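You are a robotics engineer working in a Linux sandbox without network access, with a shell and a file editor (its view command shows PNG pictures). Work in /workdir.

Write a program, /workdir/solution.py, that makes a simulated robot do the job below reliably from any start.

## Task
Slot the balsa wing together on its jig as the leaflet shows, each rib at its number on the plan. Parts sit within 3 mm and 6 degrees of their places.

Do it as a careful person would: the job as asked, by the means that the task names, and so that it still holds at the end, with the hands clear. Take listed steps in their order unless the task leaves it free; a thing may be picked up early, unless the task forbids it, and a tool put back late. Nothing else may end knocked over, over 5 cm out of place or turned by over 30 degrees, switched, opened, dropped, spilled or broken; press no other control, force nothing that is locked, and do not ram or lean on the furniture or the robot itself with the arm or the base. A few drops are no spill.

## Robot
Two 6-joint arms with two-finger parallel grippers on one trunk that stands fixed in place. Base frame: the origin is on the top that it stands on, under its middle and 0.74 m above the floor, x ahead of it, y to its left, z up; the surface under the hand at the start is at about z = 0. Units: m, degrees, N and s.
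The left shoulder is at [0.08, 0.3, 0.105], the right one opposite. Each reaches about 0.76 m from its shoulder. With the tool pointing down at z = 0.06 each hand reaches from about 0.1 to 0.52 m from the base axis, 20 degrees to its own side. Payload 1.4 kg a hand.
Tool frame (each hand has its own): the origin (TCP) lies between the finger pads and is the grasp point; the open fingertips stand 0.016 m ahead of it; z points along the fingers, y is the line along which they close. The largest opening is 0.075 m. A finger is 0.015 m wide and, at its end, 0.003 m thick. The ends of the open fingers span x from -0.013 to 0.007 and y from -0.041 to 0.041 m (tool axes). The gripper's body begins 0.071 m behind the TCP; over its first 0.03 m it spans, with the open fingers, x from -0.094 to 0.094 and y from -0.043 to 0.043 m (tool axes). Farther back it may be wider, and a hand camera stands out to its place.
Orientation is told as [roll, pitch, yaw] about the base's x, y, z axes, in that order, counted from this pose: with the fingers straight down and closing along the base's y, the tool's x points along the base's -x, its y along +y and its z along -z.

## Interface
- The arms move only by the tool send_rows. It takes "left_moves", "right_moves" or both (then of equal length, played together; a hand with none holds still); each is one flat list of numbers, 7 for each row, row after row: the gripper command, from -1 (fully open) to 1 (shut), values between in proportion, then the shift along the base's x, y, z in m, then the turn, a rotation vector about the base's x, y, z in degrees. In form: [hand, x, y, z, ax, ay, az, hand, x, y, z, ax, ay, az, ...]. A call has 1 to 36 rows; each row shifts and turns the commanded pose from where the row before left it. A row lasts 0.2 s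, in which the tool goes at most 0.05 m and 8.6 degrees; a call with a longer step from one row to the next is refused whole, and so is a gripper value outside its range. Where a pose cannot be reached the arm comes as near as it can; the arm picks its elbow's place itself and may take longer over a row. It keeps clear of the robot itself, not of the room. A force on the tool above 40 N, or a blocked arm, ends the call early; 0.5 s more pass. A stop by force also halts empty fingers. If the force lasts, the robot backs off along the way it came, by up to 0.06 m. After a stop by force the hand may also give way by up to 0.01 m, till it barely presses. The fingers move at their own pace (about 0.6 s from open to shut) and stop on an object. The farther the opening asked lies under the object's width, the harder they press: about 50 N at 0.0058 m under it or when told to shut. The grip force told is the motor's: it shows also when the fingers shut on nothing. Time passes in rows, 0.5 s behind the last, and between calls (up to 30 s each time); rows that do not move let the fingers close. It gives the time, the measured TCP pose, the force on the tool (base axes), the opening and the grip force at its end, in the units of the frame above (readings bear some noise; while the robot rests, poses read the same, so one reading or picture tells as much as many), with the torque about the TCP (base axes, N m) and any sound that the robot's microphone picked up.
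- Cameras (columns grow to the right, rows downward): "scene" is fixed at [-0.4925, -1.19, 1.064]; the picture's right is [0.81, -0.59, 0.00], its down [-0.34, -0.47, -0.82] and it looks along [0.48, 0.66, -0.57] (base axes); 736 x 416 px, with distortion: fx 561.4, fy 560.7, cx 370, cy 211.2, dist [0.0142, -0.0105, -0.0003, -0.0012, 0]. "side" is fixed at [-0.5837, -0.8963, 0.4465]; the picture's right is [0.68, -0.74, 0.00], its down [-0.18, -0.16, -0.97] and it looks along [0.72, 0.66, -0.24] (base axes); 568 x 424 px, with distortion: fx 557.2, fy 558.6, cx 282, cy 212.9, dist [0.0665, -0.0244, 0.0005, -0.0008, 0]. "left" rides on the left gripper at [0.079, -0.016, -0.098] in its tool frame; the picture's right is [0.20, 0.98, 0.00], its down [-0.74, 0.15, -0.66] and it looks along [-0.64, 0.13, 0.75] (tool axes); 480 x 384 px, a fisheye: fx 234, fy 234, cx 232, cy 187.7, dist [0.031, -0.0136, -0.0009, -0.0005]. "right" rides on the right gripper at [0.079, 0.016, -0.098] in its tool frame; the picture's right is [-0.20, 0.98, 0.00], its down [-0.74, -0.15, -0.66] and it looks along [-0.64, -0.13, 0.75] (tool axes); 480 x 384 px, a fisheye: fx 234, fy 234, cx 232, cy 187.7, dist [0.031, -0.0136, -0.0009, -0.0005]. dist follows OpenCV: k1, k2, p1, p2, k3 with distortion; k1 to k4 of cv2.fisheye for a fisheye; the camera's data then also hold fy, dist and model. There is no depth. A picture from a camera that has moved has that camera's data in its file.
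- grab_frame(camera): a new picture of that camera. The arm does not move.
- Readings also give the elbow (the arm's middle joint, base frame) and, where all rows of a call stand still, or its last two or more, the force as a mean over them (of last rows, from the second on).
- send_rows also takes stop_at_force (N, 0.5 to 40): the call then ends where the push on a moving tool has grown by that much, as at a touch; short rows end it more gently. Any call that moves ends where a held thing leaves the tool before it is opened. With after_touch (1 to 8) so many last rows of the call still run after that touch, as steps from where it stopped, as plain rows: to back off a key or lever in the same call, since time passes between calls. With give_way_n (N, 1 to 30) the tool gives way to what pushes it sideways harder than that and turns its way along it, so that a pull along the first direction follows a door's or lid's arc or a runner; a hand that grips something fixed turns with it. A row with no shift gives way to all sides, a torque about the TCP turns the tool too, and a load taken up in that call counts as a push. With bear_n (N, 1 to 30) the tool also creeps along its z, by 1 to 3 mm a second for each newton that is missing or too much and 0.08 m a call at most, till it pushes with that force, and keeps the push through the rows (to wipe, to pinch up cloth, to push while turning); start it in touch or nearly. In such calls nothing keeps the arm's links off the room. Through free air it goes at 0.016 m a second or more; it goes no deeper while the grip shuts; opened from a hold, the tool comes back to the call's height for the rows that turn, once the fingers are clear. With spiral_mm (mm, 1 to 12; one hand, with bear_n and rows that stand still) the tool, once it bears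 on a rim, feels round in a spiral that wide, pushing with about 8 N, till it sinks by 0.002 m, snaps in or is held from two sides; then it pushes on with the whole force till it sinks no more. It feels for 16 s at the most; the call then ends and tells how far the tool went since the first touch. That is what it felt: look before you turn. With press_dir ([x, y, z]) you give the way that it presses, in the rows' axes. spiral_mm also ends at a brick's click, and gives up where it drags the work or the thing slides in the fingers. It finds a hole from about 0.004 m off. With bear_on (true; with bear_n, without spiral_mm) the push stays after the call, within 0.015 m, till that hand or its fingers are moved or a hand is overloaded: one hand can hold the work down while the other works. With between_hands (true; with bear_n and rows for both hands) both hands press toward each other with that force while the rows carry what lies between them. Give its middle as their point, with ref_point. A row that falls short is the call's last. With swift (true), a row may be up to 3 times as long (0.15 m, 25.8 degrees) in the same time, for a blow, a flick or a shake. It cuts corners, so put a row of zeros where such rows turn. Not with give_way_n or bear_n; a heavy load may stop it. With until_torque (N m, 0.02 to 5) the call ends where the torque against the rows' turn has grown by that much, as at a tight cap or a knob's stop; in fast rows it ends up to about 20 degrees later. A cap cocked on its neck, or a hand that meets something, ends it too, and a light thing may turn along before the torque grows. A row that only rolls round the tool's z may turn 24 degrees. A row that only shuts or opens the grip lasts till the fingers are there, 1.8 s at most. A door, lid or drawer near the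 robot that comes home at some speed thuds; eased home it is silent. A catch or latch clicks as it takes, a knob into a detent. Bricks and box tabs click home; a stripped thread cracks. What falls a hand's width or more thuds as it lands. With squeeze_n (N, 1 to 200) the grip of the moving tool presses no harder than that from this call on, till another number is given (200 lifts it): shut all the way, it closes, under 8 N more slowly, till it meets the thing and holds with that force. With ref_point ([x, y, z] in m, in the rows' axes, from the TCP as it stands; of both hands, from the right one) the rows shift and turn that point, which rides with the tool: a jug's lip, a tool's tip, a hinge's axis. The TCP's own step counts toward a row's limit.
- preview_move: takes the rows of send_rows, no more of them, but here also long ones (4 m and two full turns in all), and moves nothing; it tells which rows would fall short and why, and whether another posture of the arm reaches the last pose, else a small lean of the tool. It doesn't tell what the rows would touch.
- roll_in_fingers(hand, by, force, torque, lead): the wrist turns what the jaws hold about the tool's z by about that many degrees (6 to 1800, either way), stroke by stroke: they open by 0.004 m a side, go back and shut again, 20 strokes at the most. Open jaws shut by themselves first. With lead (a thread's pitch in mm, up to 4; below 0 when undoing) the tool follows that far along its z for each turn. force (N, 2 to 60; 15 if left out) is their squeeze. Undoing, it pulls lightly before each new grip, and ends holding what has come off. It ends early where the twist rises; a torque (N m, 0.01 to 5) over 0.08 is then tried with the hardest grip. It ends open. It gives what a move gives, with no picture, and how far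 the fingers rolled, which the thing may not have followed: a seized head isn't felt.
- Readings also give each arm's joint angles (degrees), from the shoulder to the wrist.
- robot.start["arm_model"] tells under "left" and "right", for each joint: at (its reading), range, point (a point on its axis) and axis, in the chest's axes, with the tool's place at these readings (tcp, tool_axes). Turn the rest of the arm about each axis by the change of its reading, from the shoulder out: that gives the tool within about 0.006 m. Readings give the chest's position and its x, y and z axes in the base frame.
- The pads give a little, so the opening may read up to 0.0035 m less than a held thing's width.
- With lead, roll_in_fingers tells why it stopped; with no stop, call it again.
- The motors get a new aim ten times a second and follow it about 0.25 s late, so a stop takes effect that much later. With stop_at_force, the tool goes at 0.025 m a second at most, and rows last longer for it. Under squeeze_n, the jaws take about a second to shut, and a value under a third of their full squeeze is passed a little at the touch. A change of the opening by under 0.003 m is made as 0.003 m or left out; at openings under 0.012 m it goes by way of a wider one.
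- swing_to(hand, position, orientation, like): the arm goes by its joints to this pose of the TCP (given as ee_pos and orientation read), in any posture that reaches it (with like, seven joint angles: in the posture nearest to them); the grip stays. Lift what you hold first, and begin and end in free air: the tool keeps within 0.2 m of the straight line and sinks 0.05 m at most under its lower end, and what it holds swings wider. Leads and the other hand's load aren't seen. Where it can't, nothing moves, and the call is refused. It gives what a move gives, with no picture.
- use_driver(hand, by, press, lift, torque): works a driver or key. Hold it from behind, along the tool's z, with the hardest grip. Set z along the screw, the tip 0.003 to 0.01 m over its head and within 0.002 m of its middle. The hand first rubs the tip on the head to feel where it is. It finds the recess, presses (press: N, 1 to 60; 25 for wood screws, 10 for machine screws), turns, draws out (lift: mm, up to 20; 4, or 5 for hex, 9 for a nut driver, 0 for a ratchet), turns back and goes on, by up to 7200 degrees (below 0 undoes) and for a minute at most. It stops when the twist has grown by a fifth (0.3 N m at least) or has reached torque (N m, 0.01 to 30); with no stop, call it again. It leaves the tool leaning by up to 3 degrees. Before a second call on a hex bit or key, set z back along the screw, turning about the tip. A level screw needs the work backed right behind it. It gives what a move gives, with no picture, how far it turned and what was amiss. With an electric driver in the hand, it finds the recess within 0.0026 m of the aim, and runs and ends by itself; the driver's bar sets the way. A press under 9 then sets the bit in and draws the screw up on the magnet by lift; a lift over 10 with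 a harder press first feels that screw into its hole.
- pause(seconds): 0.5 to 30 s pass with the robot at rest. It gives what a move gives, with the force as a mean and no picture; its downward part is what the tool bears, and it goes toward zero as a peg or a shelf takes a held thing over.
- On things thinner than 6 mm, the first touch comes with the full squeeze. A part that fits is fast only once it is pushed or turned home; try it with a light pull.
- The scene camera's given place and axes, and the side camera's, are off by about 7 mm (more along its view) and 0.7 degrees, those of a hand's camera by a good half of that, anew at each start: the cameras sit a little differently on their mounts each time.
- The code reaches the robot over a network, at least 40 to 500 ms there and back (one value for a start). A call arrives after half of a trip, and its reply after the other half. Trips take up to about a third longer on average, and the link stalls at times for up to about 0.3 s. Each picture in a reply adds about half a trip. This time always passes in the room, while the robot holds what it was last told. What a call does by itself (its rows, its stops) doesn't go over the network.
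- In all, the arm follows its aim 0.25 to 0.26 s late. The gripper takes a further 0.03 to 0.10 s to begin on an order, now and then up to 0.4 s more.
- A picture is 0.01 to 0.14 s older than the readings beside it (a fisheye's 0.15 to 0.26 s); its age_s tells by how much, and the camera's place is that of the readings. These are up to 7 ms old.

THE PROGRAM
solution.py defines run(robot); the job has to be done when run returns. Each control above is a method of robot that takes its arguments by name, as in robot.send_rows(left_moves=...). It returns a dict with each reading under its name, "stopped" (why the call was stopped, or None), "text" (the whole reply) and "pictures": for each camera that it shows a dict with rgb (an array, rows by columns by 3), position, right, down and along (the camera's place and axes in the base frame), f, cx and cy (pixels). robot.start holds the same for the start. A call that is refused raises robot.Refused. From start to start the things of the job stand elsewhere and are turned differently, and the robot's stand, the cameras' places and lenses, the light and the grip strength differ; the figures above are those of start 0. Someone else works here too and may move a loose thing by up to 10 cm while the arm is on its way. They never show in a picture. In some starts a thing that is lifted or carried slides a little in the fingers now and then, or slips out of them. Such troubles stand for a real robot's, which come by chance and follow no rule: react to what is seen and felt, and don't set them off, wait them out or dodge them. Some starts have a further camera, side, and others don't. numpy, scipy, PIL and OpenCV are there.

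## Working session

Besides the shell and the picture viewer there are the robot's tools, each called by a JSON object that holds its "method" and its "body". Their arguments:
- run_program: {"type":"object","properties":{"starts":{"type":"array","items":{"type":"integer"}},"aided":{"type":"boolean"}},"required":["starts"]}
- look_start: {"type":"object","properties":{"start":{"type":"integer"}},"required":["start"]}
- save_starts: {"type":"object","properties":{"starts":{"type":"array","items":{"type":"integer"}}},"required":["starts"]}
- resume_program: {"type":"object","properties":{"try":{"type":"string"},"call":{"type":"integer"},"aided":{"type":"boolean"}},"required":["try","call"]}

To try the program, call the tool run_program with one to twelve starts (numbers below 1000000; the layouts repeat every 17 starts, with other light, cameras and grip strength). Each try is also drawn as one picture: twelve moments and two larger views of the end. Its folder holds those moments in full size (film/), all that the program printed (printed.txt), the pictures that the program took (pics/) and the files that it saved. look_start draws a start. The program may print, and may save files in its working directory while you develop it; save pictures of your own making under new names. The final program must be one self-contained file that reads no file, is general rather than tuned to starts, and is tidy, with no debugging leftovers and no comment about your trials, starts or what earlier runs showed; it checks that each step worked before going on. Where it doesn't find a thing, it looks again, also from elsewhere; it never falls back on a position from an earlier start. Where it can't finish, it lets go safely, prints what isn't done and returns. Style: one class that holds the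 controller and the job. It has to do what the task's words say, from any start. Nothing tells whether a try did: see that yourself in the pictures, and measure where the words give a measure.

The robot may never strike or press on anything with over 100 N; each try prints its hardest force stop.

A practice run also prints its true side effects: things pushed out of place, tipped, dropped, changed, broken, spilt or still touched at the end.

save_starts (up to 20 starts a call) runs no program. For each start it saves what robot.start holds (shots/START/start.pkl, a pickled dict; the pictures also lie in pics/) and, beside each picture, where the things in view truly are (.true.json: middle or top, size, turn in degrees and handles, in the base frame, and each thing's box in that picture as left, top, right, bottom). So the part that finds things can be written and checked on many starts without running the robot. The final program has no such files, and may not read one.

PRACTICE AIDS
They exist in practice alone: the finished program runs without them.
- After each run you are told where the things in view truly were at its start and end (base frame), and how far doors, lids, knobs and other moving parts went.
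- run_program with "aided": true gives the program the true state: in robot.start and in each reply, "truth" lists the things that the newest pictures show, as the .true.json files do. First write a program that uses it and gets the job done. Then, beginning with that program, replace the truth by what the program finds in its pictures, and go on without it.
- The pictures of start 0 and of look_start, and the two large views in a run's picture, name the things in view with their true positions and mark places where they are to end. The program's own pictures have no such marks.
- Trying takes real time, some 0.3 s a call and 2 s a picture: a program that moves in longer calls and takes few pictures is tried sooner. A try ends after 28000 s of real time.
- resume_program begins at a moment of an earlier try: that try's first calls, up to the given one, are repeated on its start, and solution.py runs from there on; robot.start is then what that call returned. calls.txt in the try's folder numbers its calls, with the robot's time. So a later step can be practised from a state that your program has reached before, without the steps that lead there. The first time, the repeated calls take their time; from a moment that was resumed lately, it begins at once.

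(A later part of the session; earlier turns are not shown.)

```bash
cd /workdir && ls && ls runs | tail -15 && ./mk && wc -l src/*.py && cat tools/t18.py
```

```text
dev
final.py
mk
mkfinal
pics
runs
shots
solution.py
src
src_014
start0
tools
v
014_start4
014_start5
014_start7
015_start17
015_start18
015_start19
015_start20
015_start21
015_start22
015_start23
015_start25
015_start27
015_start31
015_start32
015_start33
  170 src/a_geometry.py
  224 src/b_shapes.py
  374 src/c_vision.py
  906 src/d_builder.py
 1674 total
# dry run of the handling code with an ideal robot and no vision
import sys,re; sys.path[:0]=['/workdir/dev','/workdir/tools']
from debug import *
run,st,n=int(sys.argv[1]),sys.argv[2],int(sys.argv[3])
R=Replay(run,st); b,h,_=at(0,0,n,R); b.out=open('/tmp/o.txt','w')
for nm in ('tip block','main spar'):
    x,y,_=apply(b.where(nm,'jig'),b.shapes[nm].corners).T; b.far_limit=max(b.far_limit,*(x+.02)*(abs(y)<.19))
print('far',round(b.far_limit,3))
class Fake:
    Refused=ValueError; n=0; truth={}; rows=0
    def __init__(s): s.cmd={h:b.arms[h].command.copy() for h in HANDS}; s.r=dict(b.reading); s.r['text']=''; s.far=0
    def dump(s,e): pass
    def send_rows(s,**a):
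        s.n+=1
        for h in HANDS:
            for r in np.array(a.get(h+'_moves',[])).reshape(-1,7):
                assert norm(r[1:4])<=.05 and norm(r[4:])<=8.6 and abs(r[0])<=1,r
                s.cmd[h]=moved(s.cmd[h],r[1:]*np.repeat([1,DEG],3)); s.rows+=1
                T=b.where(None,'jig')@b.where(h+' foot')@forward(b.arms[h].chain,backward(b.arms[h].chain,s.cmd[h])[0]+b.arms[h].offset)[0]
                P=apply(T,np.vstack([GRIPPER_BODY,[0,0,.016]]+[apply(b.things[n].frame,b.shapes[n].corners) for n in b.carried_by(h)])); P=P[abs(P[:,1])<.22]
                if len(P): s.far=max(s.far,(P[:,0]-P[:,2]/2).max())
                s.r[h+'_finger_gap']=(1-r[0])/2*.075 if r[0]<1 else b.parts[s.name].width-.0005
            s.r[h+'_ee_pos']=s.cmd[h][:3,3]; s.r[h+'_orientation']=Rotation.from_matrix((s.cmd[h]@DOWN)[:3,:3]).as_euler('xyz',degrees=True); s.r[h+'_contact_force']=[0,0,0]
        return dict(s.r)
b.robot=F=Fake(); b.watch=lambda *a:None; b.troubles=(RuntimeError,); b.sink=lambda h,n,d,z:b.follow(h,n,d,0)[0]; b.lower0=b.lower
for name in ORDER:
    F.name=name; F.far=0; t=time.process_time(); n0,r0=F.n,F.rows
    b.fit(name); print(short(name),F.n-n0,F.rows-r0,round(F.far*1e3),end='; ')
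b.out.close(); os.system("echo; grep -E 'plan (ma|ti)|TROU' /tmp/o.txt")
```

```bash
cd /workdir && cat src/d_builder.py
```

```text
# ------------------------------------------------------------- the builder

FIXTURES = ("jig", "rib rack", "stick rack")
TABLE = ((0.08, 0.72), (-0.6, 0.6))
SLACK = np.array([0.13, 0.09, 0.09, 0.12, 0.1, 0.13]) * DEG
SHAKE = np.array([0.5, 0.8, -0.8, 1.3, 1.3, 1.3]) * DEG
FULL_GAP = 75 * MM
HEADROOM = 55 * MM
SQUEEZE = 20
OPENINGS = np.array([14, 8, 5, 3]) * MM
DETOUR = 2.5
TRIM_STEP = np.repeat([6 * MM, 2 * DEG], 3)
LEAN = np.array([2.5 * MM, 2.5 * MM, 0, 0, 0, 0.6 * DEG])
NEAR_LIMIT = 0.15
LEAFLET_REACH = 0.24
PLAY = (1, 0.3, 0.2), (1, 0.1, 0.2)
SLIDE = (3, 0.1, 1.2), (0.2, 2, 0.1)
SHOVE = (3, 2, 1.5), (2, 1, 1)
GRIPPER_BODY = np.array([(x, y, z) for x, z in ((-95, -50), (-45, -50), (10, -50), (60, -65), (105, -70))
                         for y in range(-45, 46, 9)]) * MM


class WingBuilder:
    """The controller and the job. A step that goes wrong raises RuntimeError and is tried anew."""

    def __init__(self, robot):
        self.robot, self.reading, self.troubles = robot, robot.start, (RuntimeError, robot.Refused)
        self.parts, self.random = make_parts(), np.random.default_rng(0)
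        self.shapes = {name: part.shape for name, part in self.parts.items()}
        self.shapes.update(zip(FIXTURES, (jig_shape(), rib_rack_shape(), stick_rack_shape())))
        self.fingers = {side: finger_shape(side) for side in (-1, 1)}
        self.fine_grid, self.coarse_grid = make_grid(*TABLE, 1 * MM), make_grid(*TABLE, 4 * MM)
        unknowns = [*self.shapes, *map(" ".join, product(HANDS, ("foot", "offset", "slack", "camera")))]
        self.blocks = {name: slice(6 * index, 6 * index + 6) for index, name in enumerate(unknowns)}
        self.covariance = np.zeros((6 * len(unknowns),) * 2)
        self.things, self.last_seen, self.arms, self.far_limit = {}, {}, {}, 0.155
        for hand in HANDS:
            picture, tool = robot.start["pictures"][hand], self.read_tool(hand)
            chain, mount = make_chain(robot.start, hand), inverse(tool) @ camera_pose(picture)
            self.arms[hand] = Record(chain=chain, lens=make_lens(picture), mount=mount, joints=chain.home,
                                     offset=np.zeros(6), slack=np.zeros(6), trim=np.zeros(6), command=tool,
                                     gap=FULL_GAP, parked=False)
            pivot = adjoint(shift(*chain.points[0]))
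            self.believe(f"{hand} foot", None, np.eye(4), pivot @ doubt(3, (0.5, 0.8, 0)) @ pivot.T)
            self.believe(f"{hand} camera", hand, mount, doubt(3.5, 0.35))
            self.renew(f"{hand} offset", np.eye(6) * (2 * DEG) ** 2)
            self.renew(f"{hand} slack", np.diag(SLACK ** 2))
        for one, other in product(HANDS, HANDS):
            self.covariance[self.blocks[f"{one} foot"], self.blocks[f"{other} foot"]] += doubt((30, 30, 0), (0, 0, 6))

    # ---- what is known

    def renew(self, name, covariance):
        block = self.blocks[name]
        self.covariance[block], self.covariance[:, block] = 0, 0
        self.covariance[block, block] = covariance

    def loosen(self, name, covariance):
        self.covariance[self.blocks[name], self.blocks[name]] += covariance

    def believe(self, name, parent, frame, covariance):
        """Take a thing to be at this pose in a fixture's or a hand's axes (None: the base's)."""
        self.things[name] = Record(parent=parent, frame=frame)
        self.renew(name, covariance)

    def forget(self, name):
        self.last_seen[name] = self.where(name)
        del self.things[name]

    def locate(self, name):
        """A pose in the base, and the step in its own axes that a change of each unknown makes."""
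        if name is None:
            return np.eye(4), np.zeros((6, len(self.covariance)))
        if name in HANDS:
            arm = self.arms[name]
            tool, jacobian = forward(arm.chain, arm.joints + arm.offset + arm.slack)
            foot, slopes = self.locate(f"{name} foot")
            slopes = adjoint(inverse(tool)) @ slopes
            for kind in ("offset", "slack"):
                slopes[:, self.blocks[f"{name} {kind}"]] = adjoint(pose(axes=tool[:3, :3].T)) @ jacobian
            return foot @ tool, slopes
        thing = self.things[name]
        parent, slopes = self.locate(thing.parent)
        slopes = adjoint(inverse(thing.frame)) @ slopes
        slopes[:, self.blocks[name]] += np.eye(6)
        return parent @ thing.frame, slopes

    def relate(self, name, other):
        (frame, slopes), (origin, origin_slopes) = self.locate(name), self.locate(other)
        frame = inverse(origin) @ frame
        return frame, slopes - adjoint(inverse(frame)) @ origin_slopes

    def where(self, name, other=None):
        return self.relate(name, other)[0]

    def carried_by(self, parent):
        return [name for name in ORDER if name in self.things and self.things[name].parent == parent]

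    def absorb(self, slopes, firmness, pull, floor):
        """One update of the filter by a fit, which is trusted no further than the floor."""
        across = self.covariance @ slopes.T
        gain = across @ np.linalg.inv(np.eye(6) + firmness @ (slopes @ across + floor))
        change = gain @ pull
        self.covariance -= gain @ firmness @ across.T
        self.covariance = (self.covariance + self.covariance.T) / 2
        for name, thing in self.things.items():
            thing.frame = nudged(thing.frame, change[self.blocks[name]])
        for hand, arm in self.arms.items():
            arm.offset += change[self.blocks[f"{hand} offset"]]
            arm.slack += change[self.blocks[f"{hand} slack"]]

    def heights(self, without=None):
        """The height of what stands on the table, over the fine grid."""
        names = [name for name in self.shapes if name in self.things and name != without]
        return from_above([(self.shapes[name], self.where(name)) for name in names], self.fine_grid)[0]

    def obstacles(self, name):
        """The heights of all but this part, and of the room left for the leaflet that leans back behind the jig."""
        heights = self.heights(without=name)
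        x, y, _ = np.moveaxis(apply(self.where(None, "jig"), np.dstack([self.fine_grid.places, heights])), -1, 0)
        return np.maximum(heights, 2 * (x - self.far_limit) * (abs(y) < LEAFLET_REACH), dtype=np.float32)

    def height_at(self, heights, points):
        return lookup(heights, (points[..., :2] - self.fine_grid.origin) / self.fine_grid.cell)

    # ---- seeing

    def sketch(self, view, trial=()):
        """Draw the fingers, the known things and those on trial (name: pose) as a view would show them."""
        base = inverse(view.camera)
        frames = dict({name: self.where(name) for name in self.shapes if name in self.things}, **dict(trial))
        placed = {name: (self.shapes[name], base @ frame) for name, frame in frames.items()}
        for side, shape in self.fingers.items():
            placed[side] = shape, self.where(view.hand, f"{view.hand} camera") @ shift(y=side * view.gap / 2)
        drawing = draw(view, placed, base[:3, 2])
        view.clear = view.lens.inside & ~grown(covered(drawing, self.fingers) > 0, 4)
        return drawing

    def marks_of(self, view, drawing, names, frame):
        """The marks of drawn things, as those of one body with this pose in the camera."""
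        found = [(edge_marks(view, drawing, name, view.lens.inside if name in self.fingers else view.clear),
                  inverse(frame) @ drawing.placed[name][1]) for name in names]
        found = [item for item in found if item[0]]
        return joined(found) if found else None

    def measure(self, view, name, marks, floor, least=0.38):
        """Fit marks that ride on a thing, and learn from the fit if it is a good one."""
        if not marks:
            return None
        frame, slopes = self.relate(name, f"{view.hand} camera")
        fit = fit_edges(view, marks, frame, slopes @ self.covariance @ slopes.T + floor)
        fit.good = fit.match > least and fit.surprise < 6 and fit.size > 8
        if fit.good:
            self.absorb(slopes, fit.firmness, fit.pull, floor)
            view.camera = self.where(f"{view.hand} camera")
        return fit

    def track(self, view):
        camera = f"{view.hand} camera"
        held = self.carried_by(view.hand)
        fixtures = sorted((name for name in FIXTURES if name in self.things),
                          key=lambda name: norm(self.where(name, view.hand)[:3, 3]))
        drawing = self.sketch(view)
        for name in fixtures[:1]:
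            marks = self.marks_of(view, drawing, [name] + self.carried_by(name), drawing.placed[name][1])
            self.measure(view, name, marks, doubt(0.3, 0.1))
            drawing = self.sketch(view)
        view.fits = {}
        if not held:
            marks = self.marks_of(view, drawing, self.fingers, self.where(view.hand, camera))
            marks = marks and chosen(marks, marks["point"][:, 2] > -45 * MM)
            view.fits[view.hand] = self.measure(view, view.hand, marks, doubt(0.4, 0.5))
        for name in fixtures + [name for name in ORDER if name in self.things]:
            if norm(drawing.placed[name][1][:3, 3]) < 0.4:
                view.fits[name] = self.measure(view, name, edge_marks(view, drawing, name, view.clear), doubt(0.1, 0.04))
        return view

    def snap(self, hand):
        view = make_view(self.robot.grab_frame(camera=hand)["pictures"][hand], self.arms[hand].lens)
        view.hand, view.gap, view.camera = hand, self.reading[f"{hand}_finger_gap"], self.where(f"{hand} camera")
        return view

    def look(self, hand):
        return self.track(self.snap(hand))

    def try_place(self, views, members, frame, covariance):
        """Fit a group (name: pose in the group) to views from a guessed pose, without believing in it."""
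        for share in (1, 0.2, 0.03):
            fits, left = [], covariance * share
            for view in views:
                drawing = self.sketch(view, {name: frame @ own for name, own in members.items()})
                seen = inverse(view.camera) @ frame
                marks = self.marks_of(view, drawing, members, seen)
                if marks:
                    fit = fit_edges(view, marks, seen, left)
                    fit.bare = bare_spots(view, drawing, list(members)[-1])
                    frame = view.camera @ fit.frame
                    left = np.linalg.inv(np.linalg.inv(left) + fit.firmness) + doubt(0.6, 0.15)
                    fits.append(fit)
        size = sum(fit.size for fit in fits)
        return Record(frame=frame, fits=fits, size=size, match=sum(fit.size * fit.match for fit in fits) / (size + 1e-9))

    def shows(self, view, name, leeway=0):
        """Whether a view bears out that a part is where it is believed to be, and not elsewhere within the leeway."""
        drawing = self.sketch(view)
        marks, bare = edge_marks(view, drawing, name, view.clear), bare_spots(view, drawing, name)
        if not marks:
            return False
        fit, rival = (fit_edges(view, marks, drawing.placed[name][1], doubt(0.4, 0.1) + more) for more in (0, leeway))
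        self.say('   shows', name, round(fit.match * 100), round(rival.match * 100), round(fit.size), bare.sum(), len(bare))
        return (fit.match > max(0.22, 0.75 * rival.match) and fit.size > 8
                and bare.sum() * self.parts[name].length < 16 * MM * len(bare))

    # ---- moving

    def read_tool(self, hand):
        return shift(*self.reading[f"{hand}_ee_pos"]) @ turn(*self.reading[f"{hand}_orientation"]) @ DOWN

    def bearing(self, hand):
        return self.reading[f"{hand}_contact_force"][2]

    def send(self, hand, commands, rest=2, **options):
        """Play commanded poses, one a row where a row can go that far, and some rows of rest."""
        arm, units = self.arms[hand], np.repeat([1, DEG], 3)
        poses = [arm.command, *commands]
        poses = np.array(poses + poses[-1:] * rest)
        steps = base_step(poses[:-1], poses[1:])
        counts = rows_for(steps, 1.15).astype(int) + 1
        steps = np.repeat(steps / counts[:, None], counts, 0)
        for batch in np.split(steps, range(36, len(steps), 36)):
            rows = np.insert(batch / units, 0, 1 - 2 * arm.gap / FULL_GAP, 1)
            self.reading = self.robot.send_rows(**{f"{hand}_moves": rows.ravel().tolist()}, **options)
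            arm.command, arm.parked = reduce(moved, batch, arm.command), False
            self.note_joints(hand)
            trouble = self.reading["stopped"] or ("out of reach" in self.reading["text"] and "a move fell short")
            if trouble:
                arm.command, arm.trim = self.read_tool(hand), np.zeros(6)
                raise RuntimeError(f"the {hand} arm stopped: {trouble}")

    def note_joints(self, hand):
        """Read an arm's joints; the farther they have turned, the less is left of what was known of their slack."""
        arm, block = self.arms[hand], self.blocks[f"{hand} slack"]
        earlier, arm.joints = arm.joints, backward(arm.chain, self.read_tool(hand))[0]
        kept = 0.94 * np.exp(-abs(arm.joints - earlier).max() / (40 * DEG))
        arm.slack *= kept
        self.covariance[block] *= kept
        self.covariance[:, block] *= kept
        self.loosen(f"{hand} slack", np.diag(SLACK ** 2) * (1 - kept ** 2))
        self.loosen(f"{hand} offset", np.eye(6) * (0.01 * DEG) ** 2)

    def commands_for(self, hand, tools, shake=0):
        """What to command so that the tool truly gets to these poses; a shake frees the joints' friction."""
        arm = self.arms[hand]
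        joints = backward(arm.chain, self.where(None, f"{hand} foot") @ tools)[0] - arm.offset - arm.slack
        joints += (shake * (-1) ** np.arange(len(tools)))[:, None] * SHAKE
        return within_reach(arm.chain, np.array([moved(tool, arm.trim) for tool in forward(arm.chain, joints)[0]]))

    def move(self, hand, *tools, speed=1.0, rest=2):
        """Go through these poses on straight lines, turning the way that the wrist can without dipping the load."""
        arm, commands = self.arms[hand], []
        corners = np.array([arm.command, *self.commands_for(hand, tools)])
        joints, share = backward(arm.chain, corners)[0], np.linspace(0, 1, 200)[:, None]
        for start, end, first, last in zip(corners, corners[1:], joints, joints[1:]):
            frames = forward(arm.chain, first + (last - first) * share)[0]
            frames[:, :3, 3] = start[:3, 3] + (end[:3, 3] - start[:3, 3]) * share
            lows = self.lowest(hand, frames)
            frames[:, 2, 3] += (min(lows[0], lows[-1]) - lows).clip(0)
            frames = within_reach(arm.chain, frames)
            rows = np.cumsum(rows_for(base_step(frames[:-1], frames[1:]), speed))
            commands += list(frames[1:][np.searchsorted(rows, np.linspace(0, rows[-1], int(rows[-1]) + 2)[1:])])
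        self.send(hand, commands, rest)

    def settle(self, hand, tool):
        """Go to a pose near by and shake the joints free of their friction."""
< truncated lines 275-630 >
.../ MM)
        if not self.holds(hand, name):
            self.forget(name)
            raise RuntimeError(f"the fingers haven't got the {name}")
        across = frame[:3, part.across]
        twist = np.cross(across, [0, np.sign(across[1]), 0]) * [0.5 if part.width > 25 * MM else 1, 1, 1]
        frame = moved(shift(z=FINGERTIP), np.r_[0, 0, 0, twist]) @ shift(z=-FINGERTIP) @ frame
        frame[1, 3] = -frame[1, 2] * part.shape.middle[2]
        self.believe(name, hand, frame, part_doubt(part, (0.7, 0.3, 0.5), (0.5 + abs(twist[0]) / DEG / 2, 0.3, 0.3)))

    def lift(self, hand, name):
        tool = self.where(hand)
        self.send(hand, self.commands_for(hand, [shift(z=z * MM) @ tool for z in range(2, 22, 3)], 0.5), rest=0)
        self.move(hand, self.raised(hand, tool), speed=0.5, rest=0)
        if not self.holds(hand, name):
            raise RuntimeError(f"the {name} has left the fingers")

    def follow(self, hand, name, descent, level, wiggle=0):
        """Go to a level on a held part's way and learn from the sideways lag. Gives the height and the lag."""
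        reach, rows = self.parts[name].length / 2, 32 if wiggle else 6
        tools = np.array(descent.way[::-1]) @ inverse(self.things[name].frame)
        steps = base_step(np.broadcast_to(tools[0], tools.shape), tools)

        def on_way(height):
            step = np.array([np.interp(height, steps[:, 2], column) for column in steps.T])
            return np.r_[step[:2], height, step[3:]] + descent.probe

        phases = np.linspace(0, np.pi, rows)[:, None]
        sways = wiggle * (2 * np.sin(phases)).clip(0, 1) * np.sin(phases * [10, 8, 0, 0, 0, 6]) * [1, 1, 0, 0, 0, 1.5 / reach]
        path = [moved(tools[0], on_way(height) + descent.lean + sway)
                for height, sway in zip(np.interp(range(rows), [-1, 2], [descent.level, level]), sways)]
        self.send(hand, self.commands_for(hand, path, (np.arange(rows)[::-1] / 4).clip(0, 0.6)), rest=0)
        step = base_step(tools[0], self.where(hand))
        lag = on_way(max(level, step[2] - MM)) - step
        descent.level, descent.lean = level, (descent.lean + 0.5 * lag).clip(-LEAN, LEAN)
        self.say('     down', round(level / MM, 1), mmdeg(step), 'lean', mmdeg(descent.lean)[[0, 1, 5]], 'W' * bool(wiggle), self.bearing(hand))
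        return step[2], norm(lag[:2]) + abs(lag[5]) * reach

    def sink(self, hand, name, descent, height):
        """Let a held part down a little at a time till it bears on something. Gives the height at which it does."""
        stalls = 0
        while stalls < (1 if height < MM else 2 if self.bearing(hand) > 3.5 else 4) and height > -3 * MM:
            earlier = height
            height = self.follow(hand, name, descent, height - (3.3 + 1.5 * stalls) * MM)[0]
            stalls = stalls + 1 if earlier - height < 0.6 * MM or self.bearing(hand) > 7 else 0
        return height

    def work_in(self, hand, name, descent, height, wiggle):
        """Wiggle a part under a light push, so that its notches find their mates, and let it down farther."""
        return self.sink(hand, name, descent, self.follow(hand, name, descent, height - 2 * MM, wiggle)[0])

    def ease(self, hand, name, descent, height):
        """Take the push off a part that is down. A plain stick is then slid up to the root stop."""
        self.follow(hand, name, descent, height - 0.5 * MM)
        if self.parts[name].plain and self.near_seat(name) and height < 4 * MM:
            tool, rootward, slide = self.where(hand), self.where("jig")[:3, 1], 5.5 * MM - self.parts[name].way[-1][1, 3]
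            path = [pose(rootward * min(far * MM, slide)) @ tool for far in range(1, 12)]
            self.send(hand, self.commands_for(hand, path, 0.5), rest=0)
            self.say('   slid', mmdeg(base_step(tool, self.where(hand))), self.reading[hand + '_contact_force'])

    def lower(self, hand, name, way, attempts):
        """Bring a held part down along its way. Where it stays on a rim: lift it, look, and try a little aside."""
        part = self.parts[name]

        def start():
            return way[0] @ inverse(self.things[name].frame)

        self.travel(hand, start())
        self.loosen(name, part_doubt(part, (3, 0, 0.3), (0, 0.3, 0)))
        before = self.things[name].frame
        self.watch(hand, name)
        self.say('   held', mmdeg(own_step(before, self.things[name].frame)))
        self.steer(hand, name, start, 2 * MM)
        descent = Record(way=way, level=way[0][2, 3] - way[-1][2, 3], lean=np.zeros(6), probe=np.zeros(6))
        for attempt in range(1, attempts + 1):
            for _ in range(3):
                height, lag = self.follow(hand, name, descent, descent.level - 0.7 * MM)
                if lag < 0.9 * MM:
                    break
            height = self.sink(hand, name, descent, height)
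            if attempts > 1 and height > 1.2 * MM:
                height = self.work_in(hand, name, descent, height, min(1.6 + 0.6 * attempt, 3.4) * MM)
            self.say('   lowered', round(height / MM, 1), 'probe', mmdeg(descent.probe)[[0, 1, 5]], 'part', mmdeg(own_step(way[-1], self.where(name))), 'in hand', mmdeg(own_step(before, self.things[name].frame)))
            if height < (1.8 + 0.7 * attempt) * MM or attempt == attempts:
                break
            descent.lean /= 2
            self.follow(hand, name, descent, height + 4.5 * MM)
            self.loosen(name, part_doubt(part, (0.3, 0, 0.3), (0, 0.7, 0)))
            self.watch(hand, name)
            descent.probe = self.random.normal(size=6) * [1, 1, 0, 0, 0, 2 / part.length] * 0.2 * MM * attempt
        self.ease(hand, name, descent, height)

    def press_home(self, hand, name):
        """Work a part that stuck on its way into the seat straight down."""
        seat = self.where("jig") @ self.parts[name].seat
        way = [shift(z=20 * MM) @ seat, seat]
        step = base_step(seat @ inverse(self.things[name].frame), self.where(hand))
        descent = Record(way=way, level=step[2], lean=np.zeros(6), probe=step * [1, 1, 0, 0, 0, 1])
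        height = self.sink(hand, name, descent, step[2])
        descent.probe = np.zeros(6)
        for wiggle in (2.2 * MM, 3.4 * MM):
            height = self.work_in(hand, name, descent, height, wiggle) if height > 1.2 * MM else height
        self.ease(hand, name, descent, height)

    def touch(self, name):
        """Bring shut fingers down to a part's top, so that it will go along with them. Gives the hand."""
        part = self.parts[name]
        grips = shift(z=2 * part.shape.middle[2] - apply(part.grips[0], [-3 * MM, 0, FINGERTIP])[2]) @ part.grips
        costs = [self.effort(hand, self.where("jig") @ part.seat @ grips) + part.costs for hand in HANDS]
        hand, grip = np.unravel_index(np.argmin(costs), np.shape(costs))
        hand, grip = HANDS[hand], grips[grip]

        def aim(height):
            frame, top = self.where(name), shift(*part.shape.middle * [1, 1, 2])
            return shift(z=height) @ levelled(frame @ top) @ inverse(top) @ grip

        self.arms[hand].gap = 3 * MM
        self.travel(hand, aim(0))
        self.steer(hand, name, lambda: aim(8 * MM), 1.6 * MM)
        self.believe(name, hand, inverse(grip), doubt(1, 1))
        return hand

    def give_up_hold(self, hand, name):
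        """Set the fingers to open a little, for the next part may be close, and expect the part to settle."""
        part, frame = self.parts[name], self.where(name, "jig")
        if self.near_seat(name) and norm(own_step(part.seat @ part.way[-1], frame)[[part.across, 2]]) < 3 * MM:
            frame = part.seat
        tilts = 1 + part.width / (6 * MM), 7 * MM / part.length / DEG, 0.5
        self.believe(name, "jig", frame, part_doubt(part, (2, 1, 1.5), tilts))
        self.arms[hand].gap = self.gap_for(name, self.where(hand), OPENINGS[-1:] if name == "tip block" else OPENINGS[1:-1])

    def release(self, hand, name):
        """Take the strain off the arm, open, and draw the fingers out along their length."""
        tool = self.where(hand)
        self.send(hand, self.commands_for(hand, [tool]), rest=0)
        self.give_up_hold(hand, name)
        self.send(hand, [], rest=3)
        self.move(hand, tool @ shift(z=-20 * MM), speed=0.15, rest=0)
        self.move(hand, self.raised(hand, self.where(hand)), rest=0)

    def recover(self, hand):
        """After trouble: let go of what is in its notches or isn't truly held, rise, and come to rest in free air."""
        arm = self.arms[hand]
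        for name in self.carried_by(hand):
            if self.near_seat(name, 8 * MM):
                self.give_up_hold(hand, name)
            elif not self.holds(hand, name):
                self.forget(name)
        if arm.gap == 0 and not self.carried_by(hand):
            arm.gap = min(FULL_GAP, self.reading[f"{hand}_finger_gap"] + OPENINGS[0])
        for _ in range(3):
            try:
                self.send(hand, [], rest=3)
                self.move(hand, self.raised(hand, self.where(hand)), speed=0.3)
                self.settle(hand, shift(z=15 * MM) @ self.in_lane(hand, self.raised(hand, self.where(hand))))
                arm.command, arm.trim = self.read_tool(hand), np.zeros(6)
                return
            except self.troubles as trouble:
                print(trouble)

    def near_seat(self, name, limit=12 * MM):
        """Whether both ends of a part's middle line lie this close to their places in the seat."""
        part = self.parts[name]
        ends = part.shape.middle + np.outer([-0.5, 0.5], np.eye(3)[part.along] * part.length)
        return name in self.things and norm(apply(self.where(name, "jig") - part.seat, ends)).max() < limit + part.width / 4

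    def seated(self, name):
        """Whether a part lies in its seat; close to it, the notches rule out what a view leaves open sideways."""
        part = self.parts[name]
        if part.plain and self.where(name, "jig")[1, 1] < -0.3:
            self.believe(name, None, self.where(name) @ about_middle(part.shape, turn(yaw=180)), doubt(1, 0.5))
        frame, slopes = self.relate(name, "jig")
        step, covariance, guided = own_step(part.seat, frame), slopes @ self.covariance @ slopes.T, [part.across, 5]
        notched = step - covariance[:, guided] @ np.linalg.solve(covariance[np.ix_(guided, guided)], step[guided])
        free, notched = (norm(s[:3] + np.cross(s[3:], part.shape.corners)).max() for s in (step, notched))
        self.say('state', name, mmdeg(step), round(free / MM, 1), round(notched / MM, 1), 'truth', self.truly(name))
        return free < 6 * MM and min(free, notched) < 2.6 * MM

    def carry(self, hand, name, rest):
        """Take a held part to its seat, or to a rest; after trouble, once more if it is still held."""
        part = self.parts[name]
        for last in (False, True):
            try:
                if rest is None:
                    return self.lower(hand, name, self.where("jig") @ part.seat @ part.way, 6)
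                return self.lower(hand, name, [shift(z=8 * MM) @ rest, rest], 1)
            except self.troubles as trouble:
                self.say('TROUBLE', trouble)
                self.recover(hand)
                if last or not self.carried_by(hand):
                    raise

    def put_down(self, hand):
        """Set what a hand still holds on the nearest free place."""
        for name in self.carried_by(hand):
            tools = np.array(self.rests(name, self.obstacles(name))) @ inverse(self.things[name].frame)
            distances = norm(tools[:, :3, 3] - self.where(hand)[:3, 3])
            tool = tools[(self.spare(hand, tools)[0].clip(max=10) - 10 * distances).argmax()]
            self.travel(hand, tool)
            for height in np.arange(20, -5, -3) * MM:
                self.move(hand, shift(z=height) @ tool, speed=0.2, rest=0)
                if self.bearing(hand) > 4:
                    break
            self.release(hand, name)

    def check(self, name):
        """Look at a part; where it is near its seat but doesn't seem to be in it, look from elsewhere too."""
        self.watch(self.inspect(name), name)
        if self.near_seat(name) and not self.seated(name):
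            self.watch(self.inspect(name, afresh=True), name)

    def fit(self, name):
        """Bring a part into its seat from wherever it is, unless a look shows it there.

        One that has stuck on its way in is pressed home, and if that doesn't help, taken out and put in anew.
        """
        part, pressed, failures = self.parts[name], False, 0
        for _ in range(12):
            try:
                for hand in HANDS:
                    self.put_down(hand)
                if name not in self.things:
                    self.find(name)
                if self.things[name].parent == "jig" or self.near_seat(name):
                    self.check(name)
                if self.seated(name):
                    self.believe(name, "jig", part.seat, part_doubt(part, *PLAY))
                    return
                built_in = any(map(self.near_seat, ORDER[ORDER.index(name) + 1:]))
                hemmed_in = name == "tip block" and self.where(name, "jig")[2, 1] < 0.15
                pressed = self.near_seat(name) and (built_in or hemmed_in or not pressed)
                if pressed and name == "tip block":
                    hand = self.touch(name)
                else:
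                    hand, grip, rest = self.plan(name, failures)
                    self.grasp(hand, name, grip)
                if pressed:
                    self.press_home(hand, name)
                else:
                    self.lift(hand, name)
                    self.carry(hand, name, rest)
                self.release(hand, name)
            except self.troubles as trouble:
                self.say('TROUBLE', trouble)
                print(trouble)
                failures += 1
                for hand in HANDS:
                    if not self.arms[hand].parked:
                        self.recover(hand)
        raise LookupError(f"the {name} doesn't go into its seat")

    def run(self):
        """Fit the parts in the leaflet's order, and go over them all once more."""
        left_to_do = list(ORDER)
        try:
            self.survey()
            while left_to_do:
                self.fit(left_to_do[0])
                left_to_do.pop(0)
            for name in ORDER[1:-1]:
                self.fit(name)
            print("The wing is slotted together.")
        except (LookupError, *self.troubles) as trouble:
            print(f"Not done, for {trouble}. Left to fit: {', '.join(left_to_do) or 'nothing'}.")
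        for hand in HANDS:
            try:
                self.put_down(hand)
                self.park(hand)
            except self.troubles as trouble:
                print(trouble)


def mmdeg(s): return np.asarray(s) / np.repeat([MM, DEG], 3)


def run(robot):
    WingBuilder(robot).run()
```

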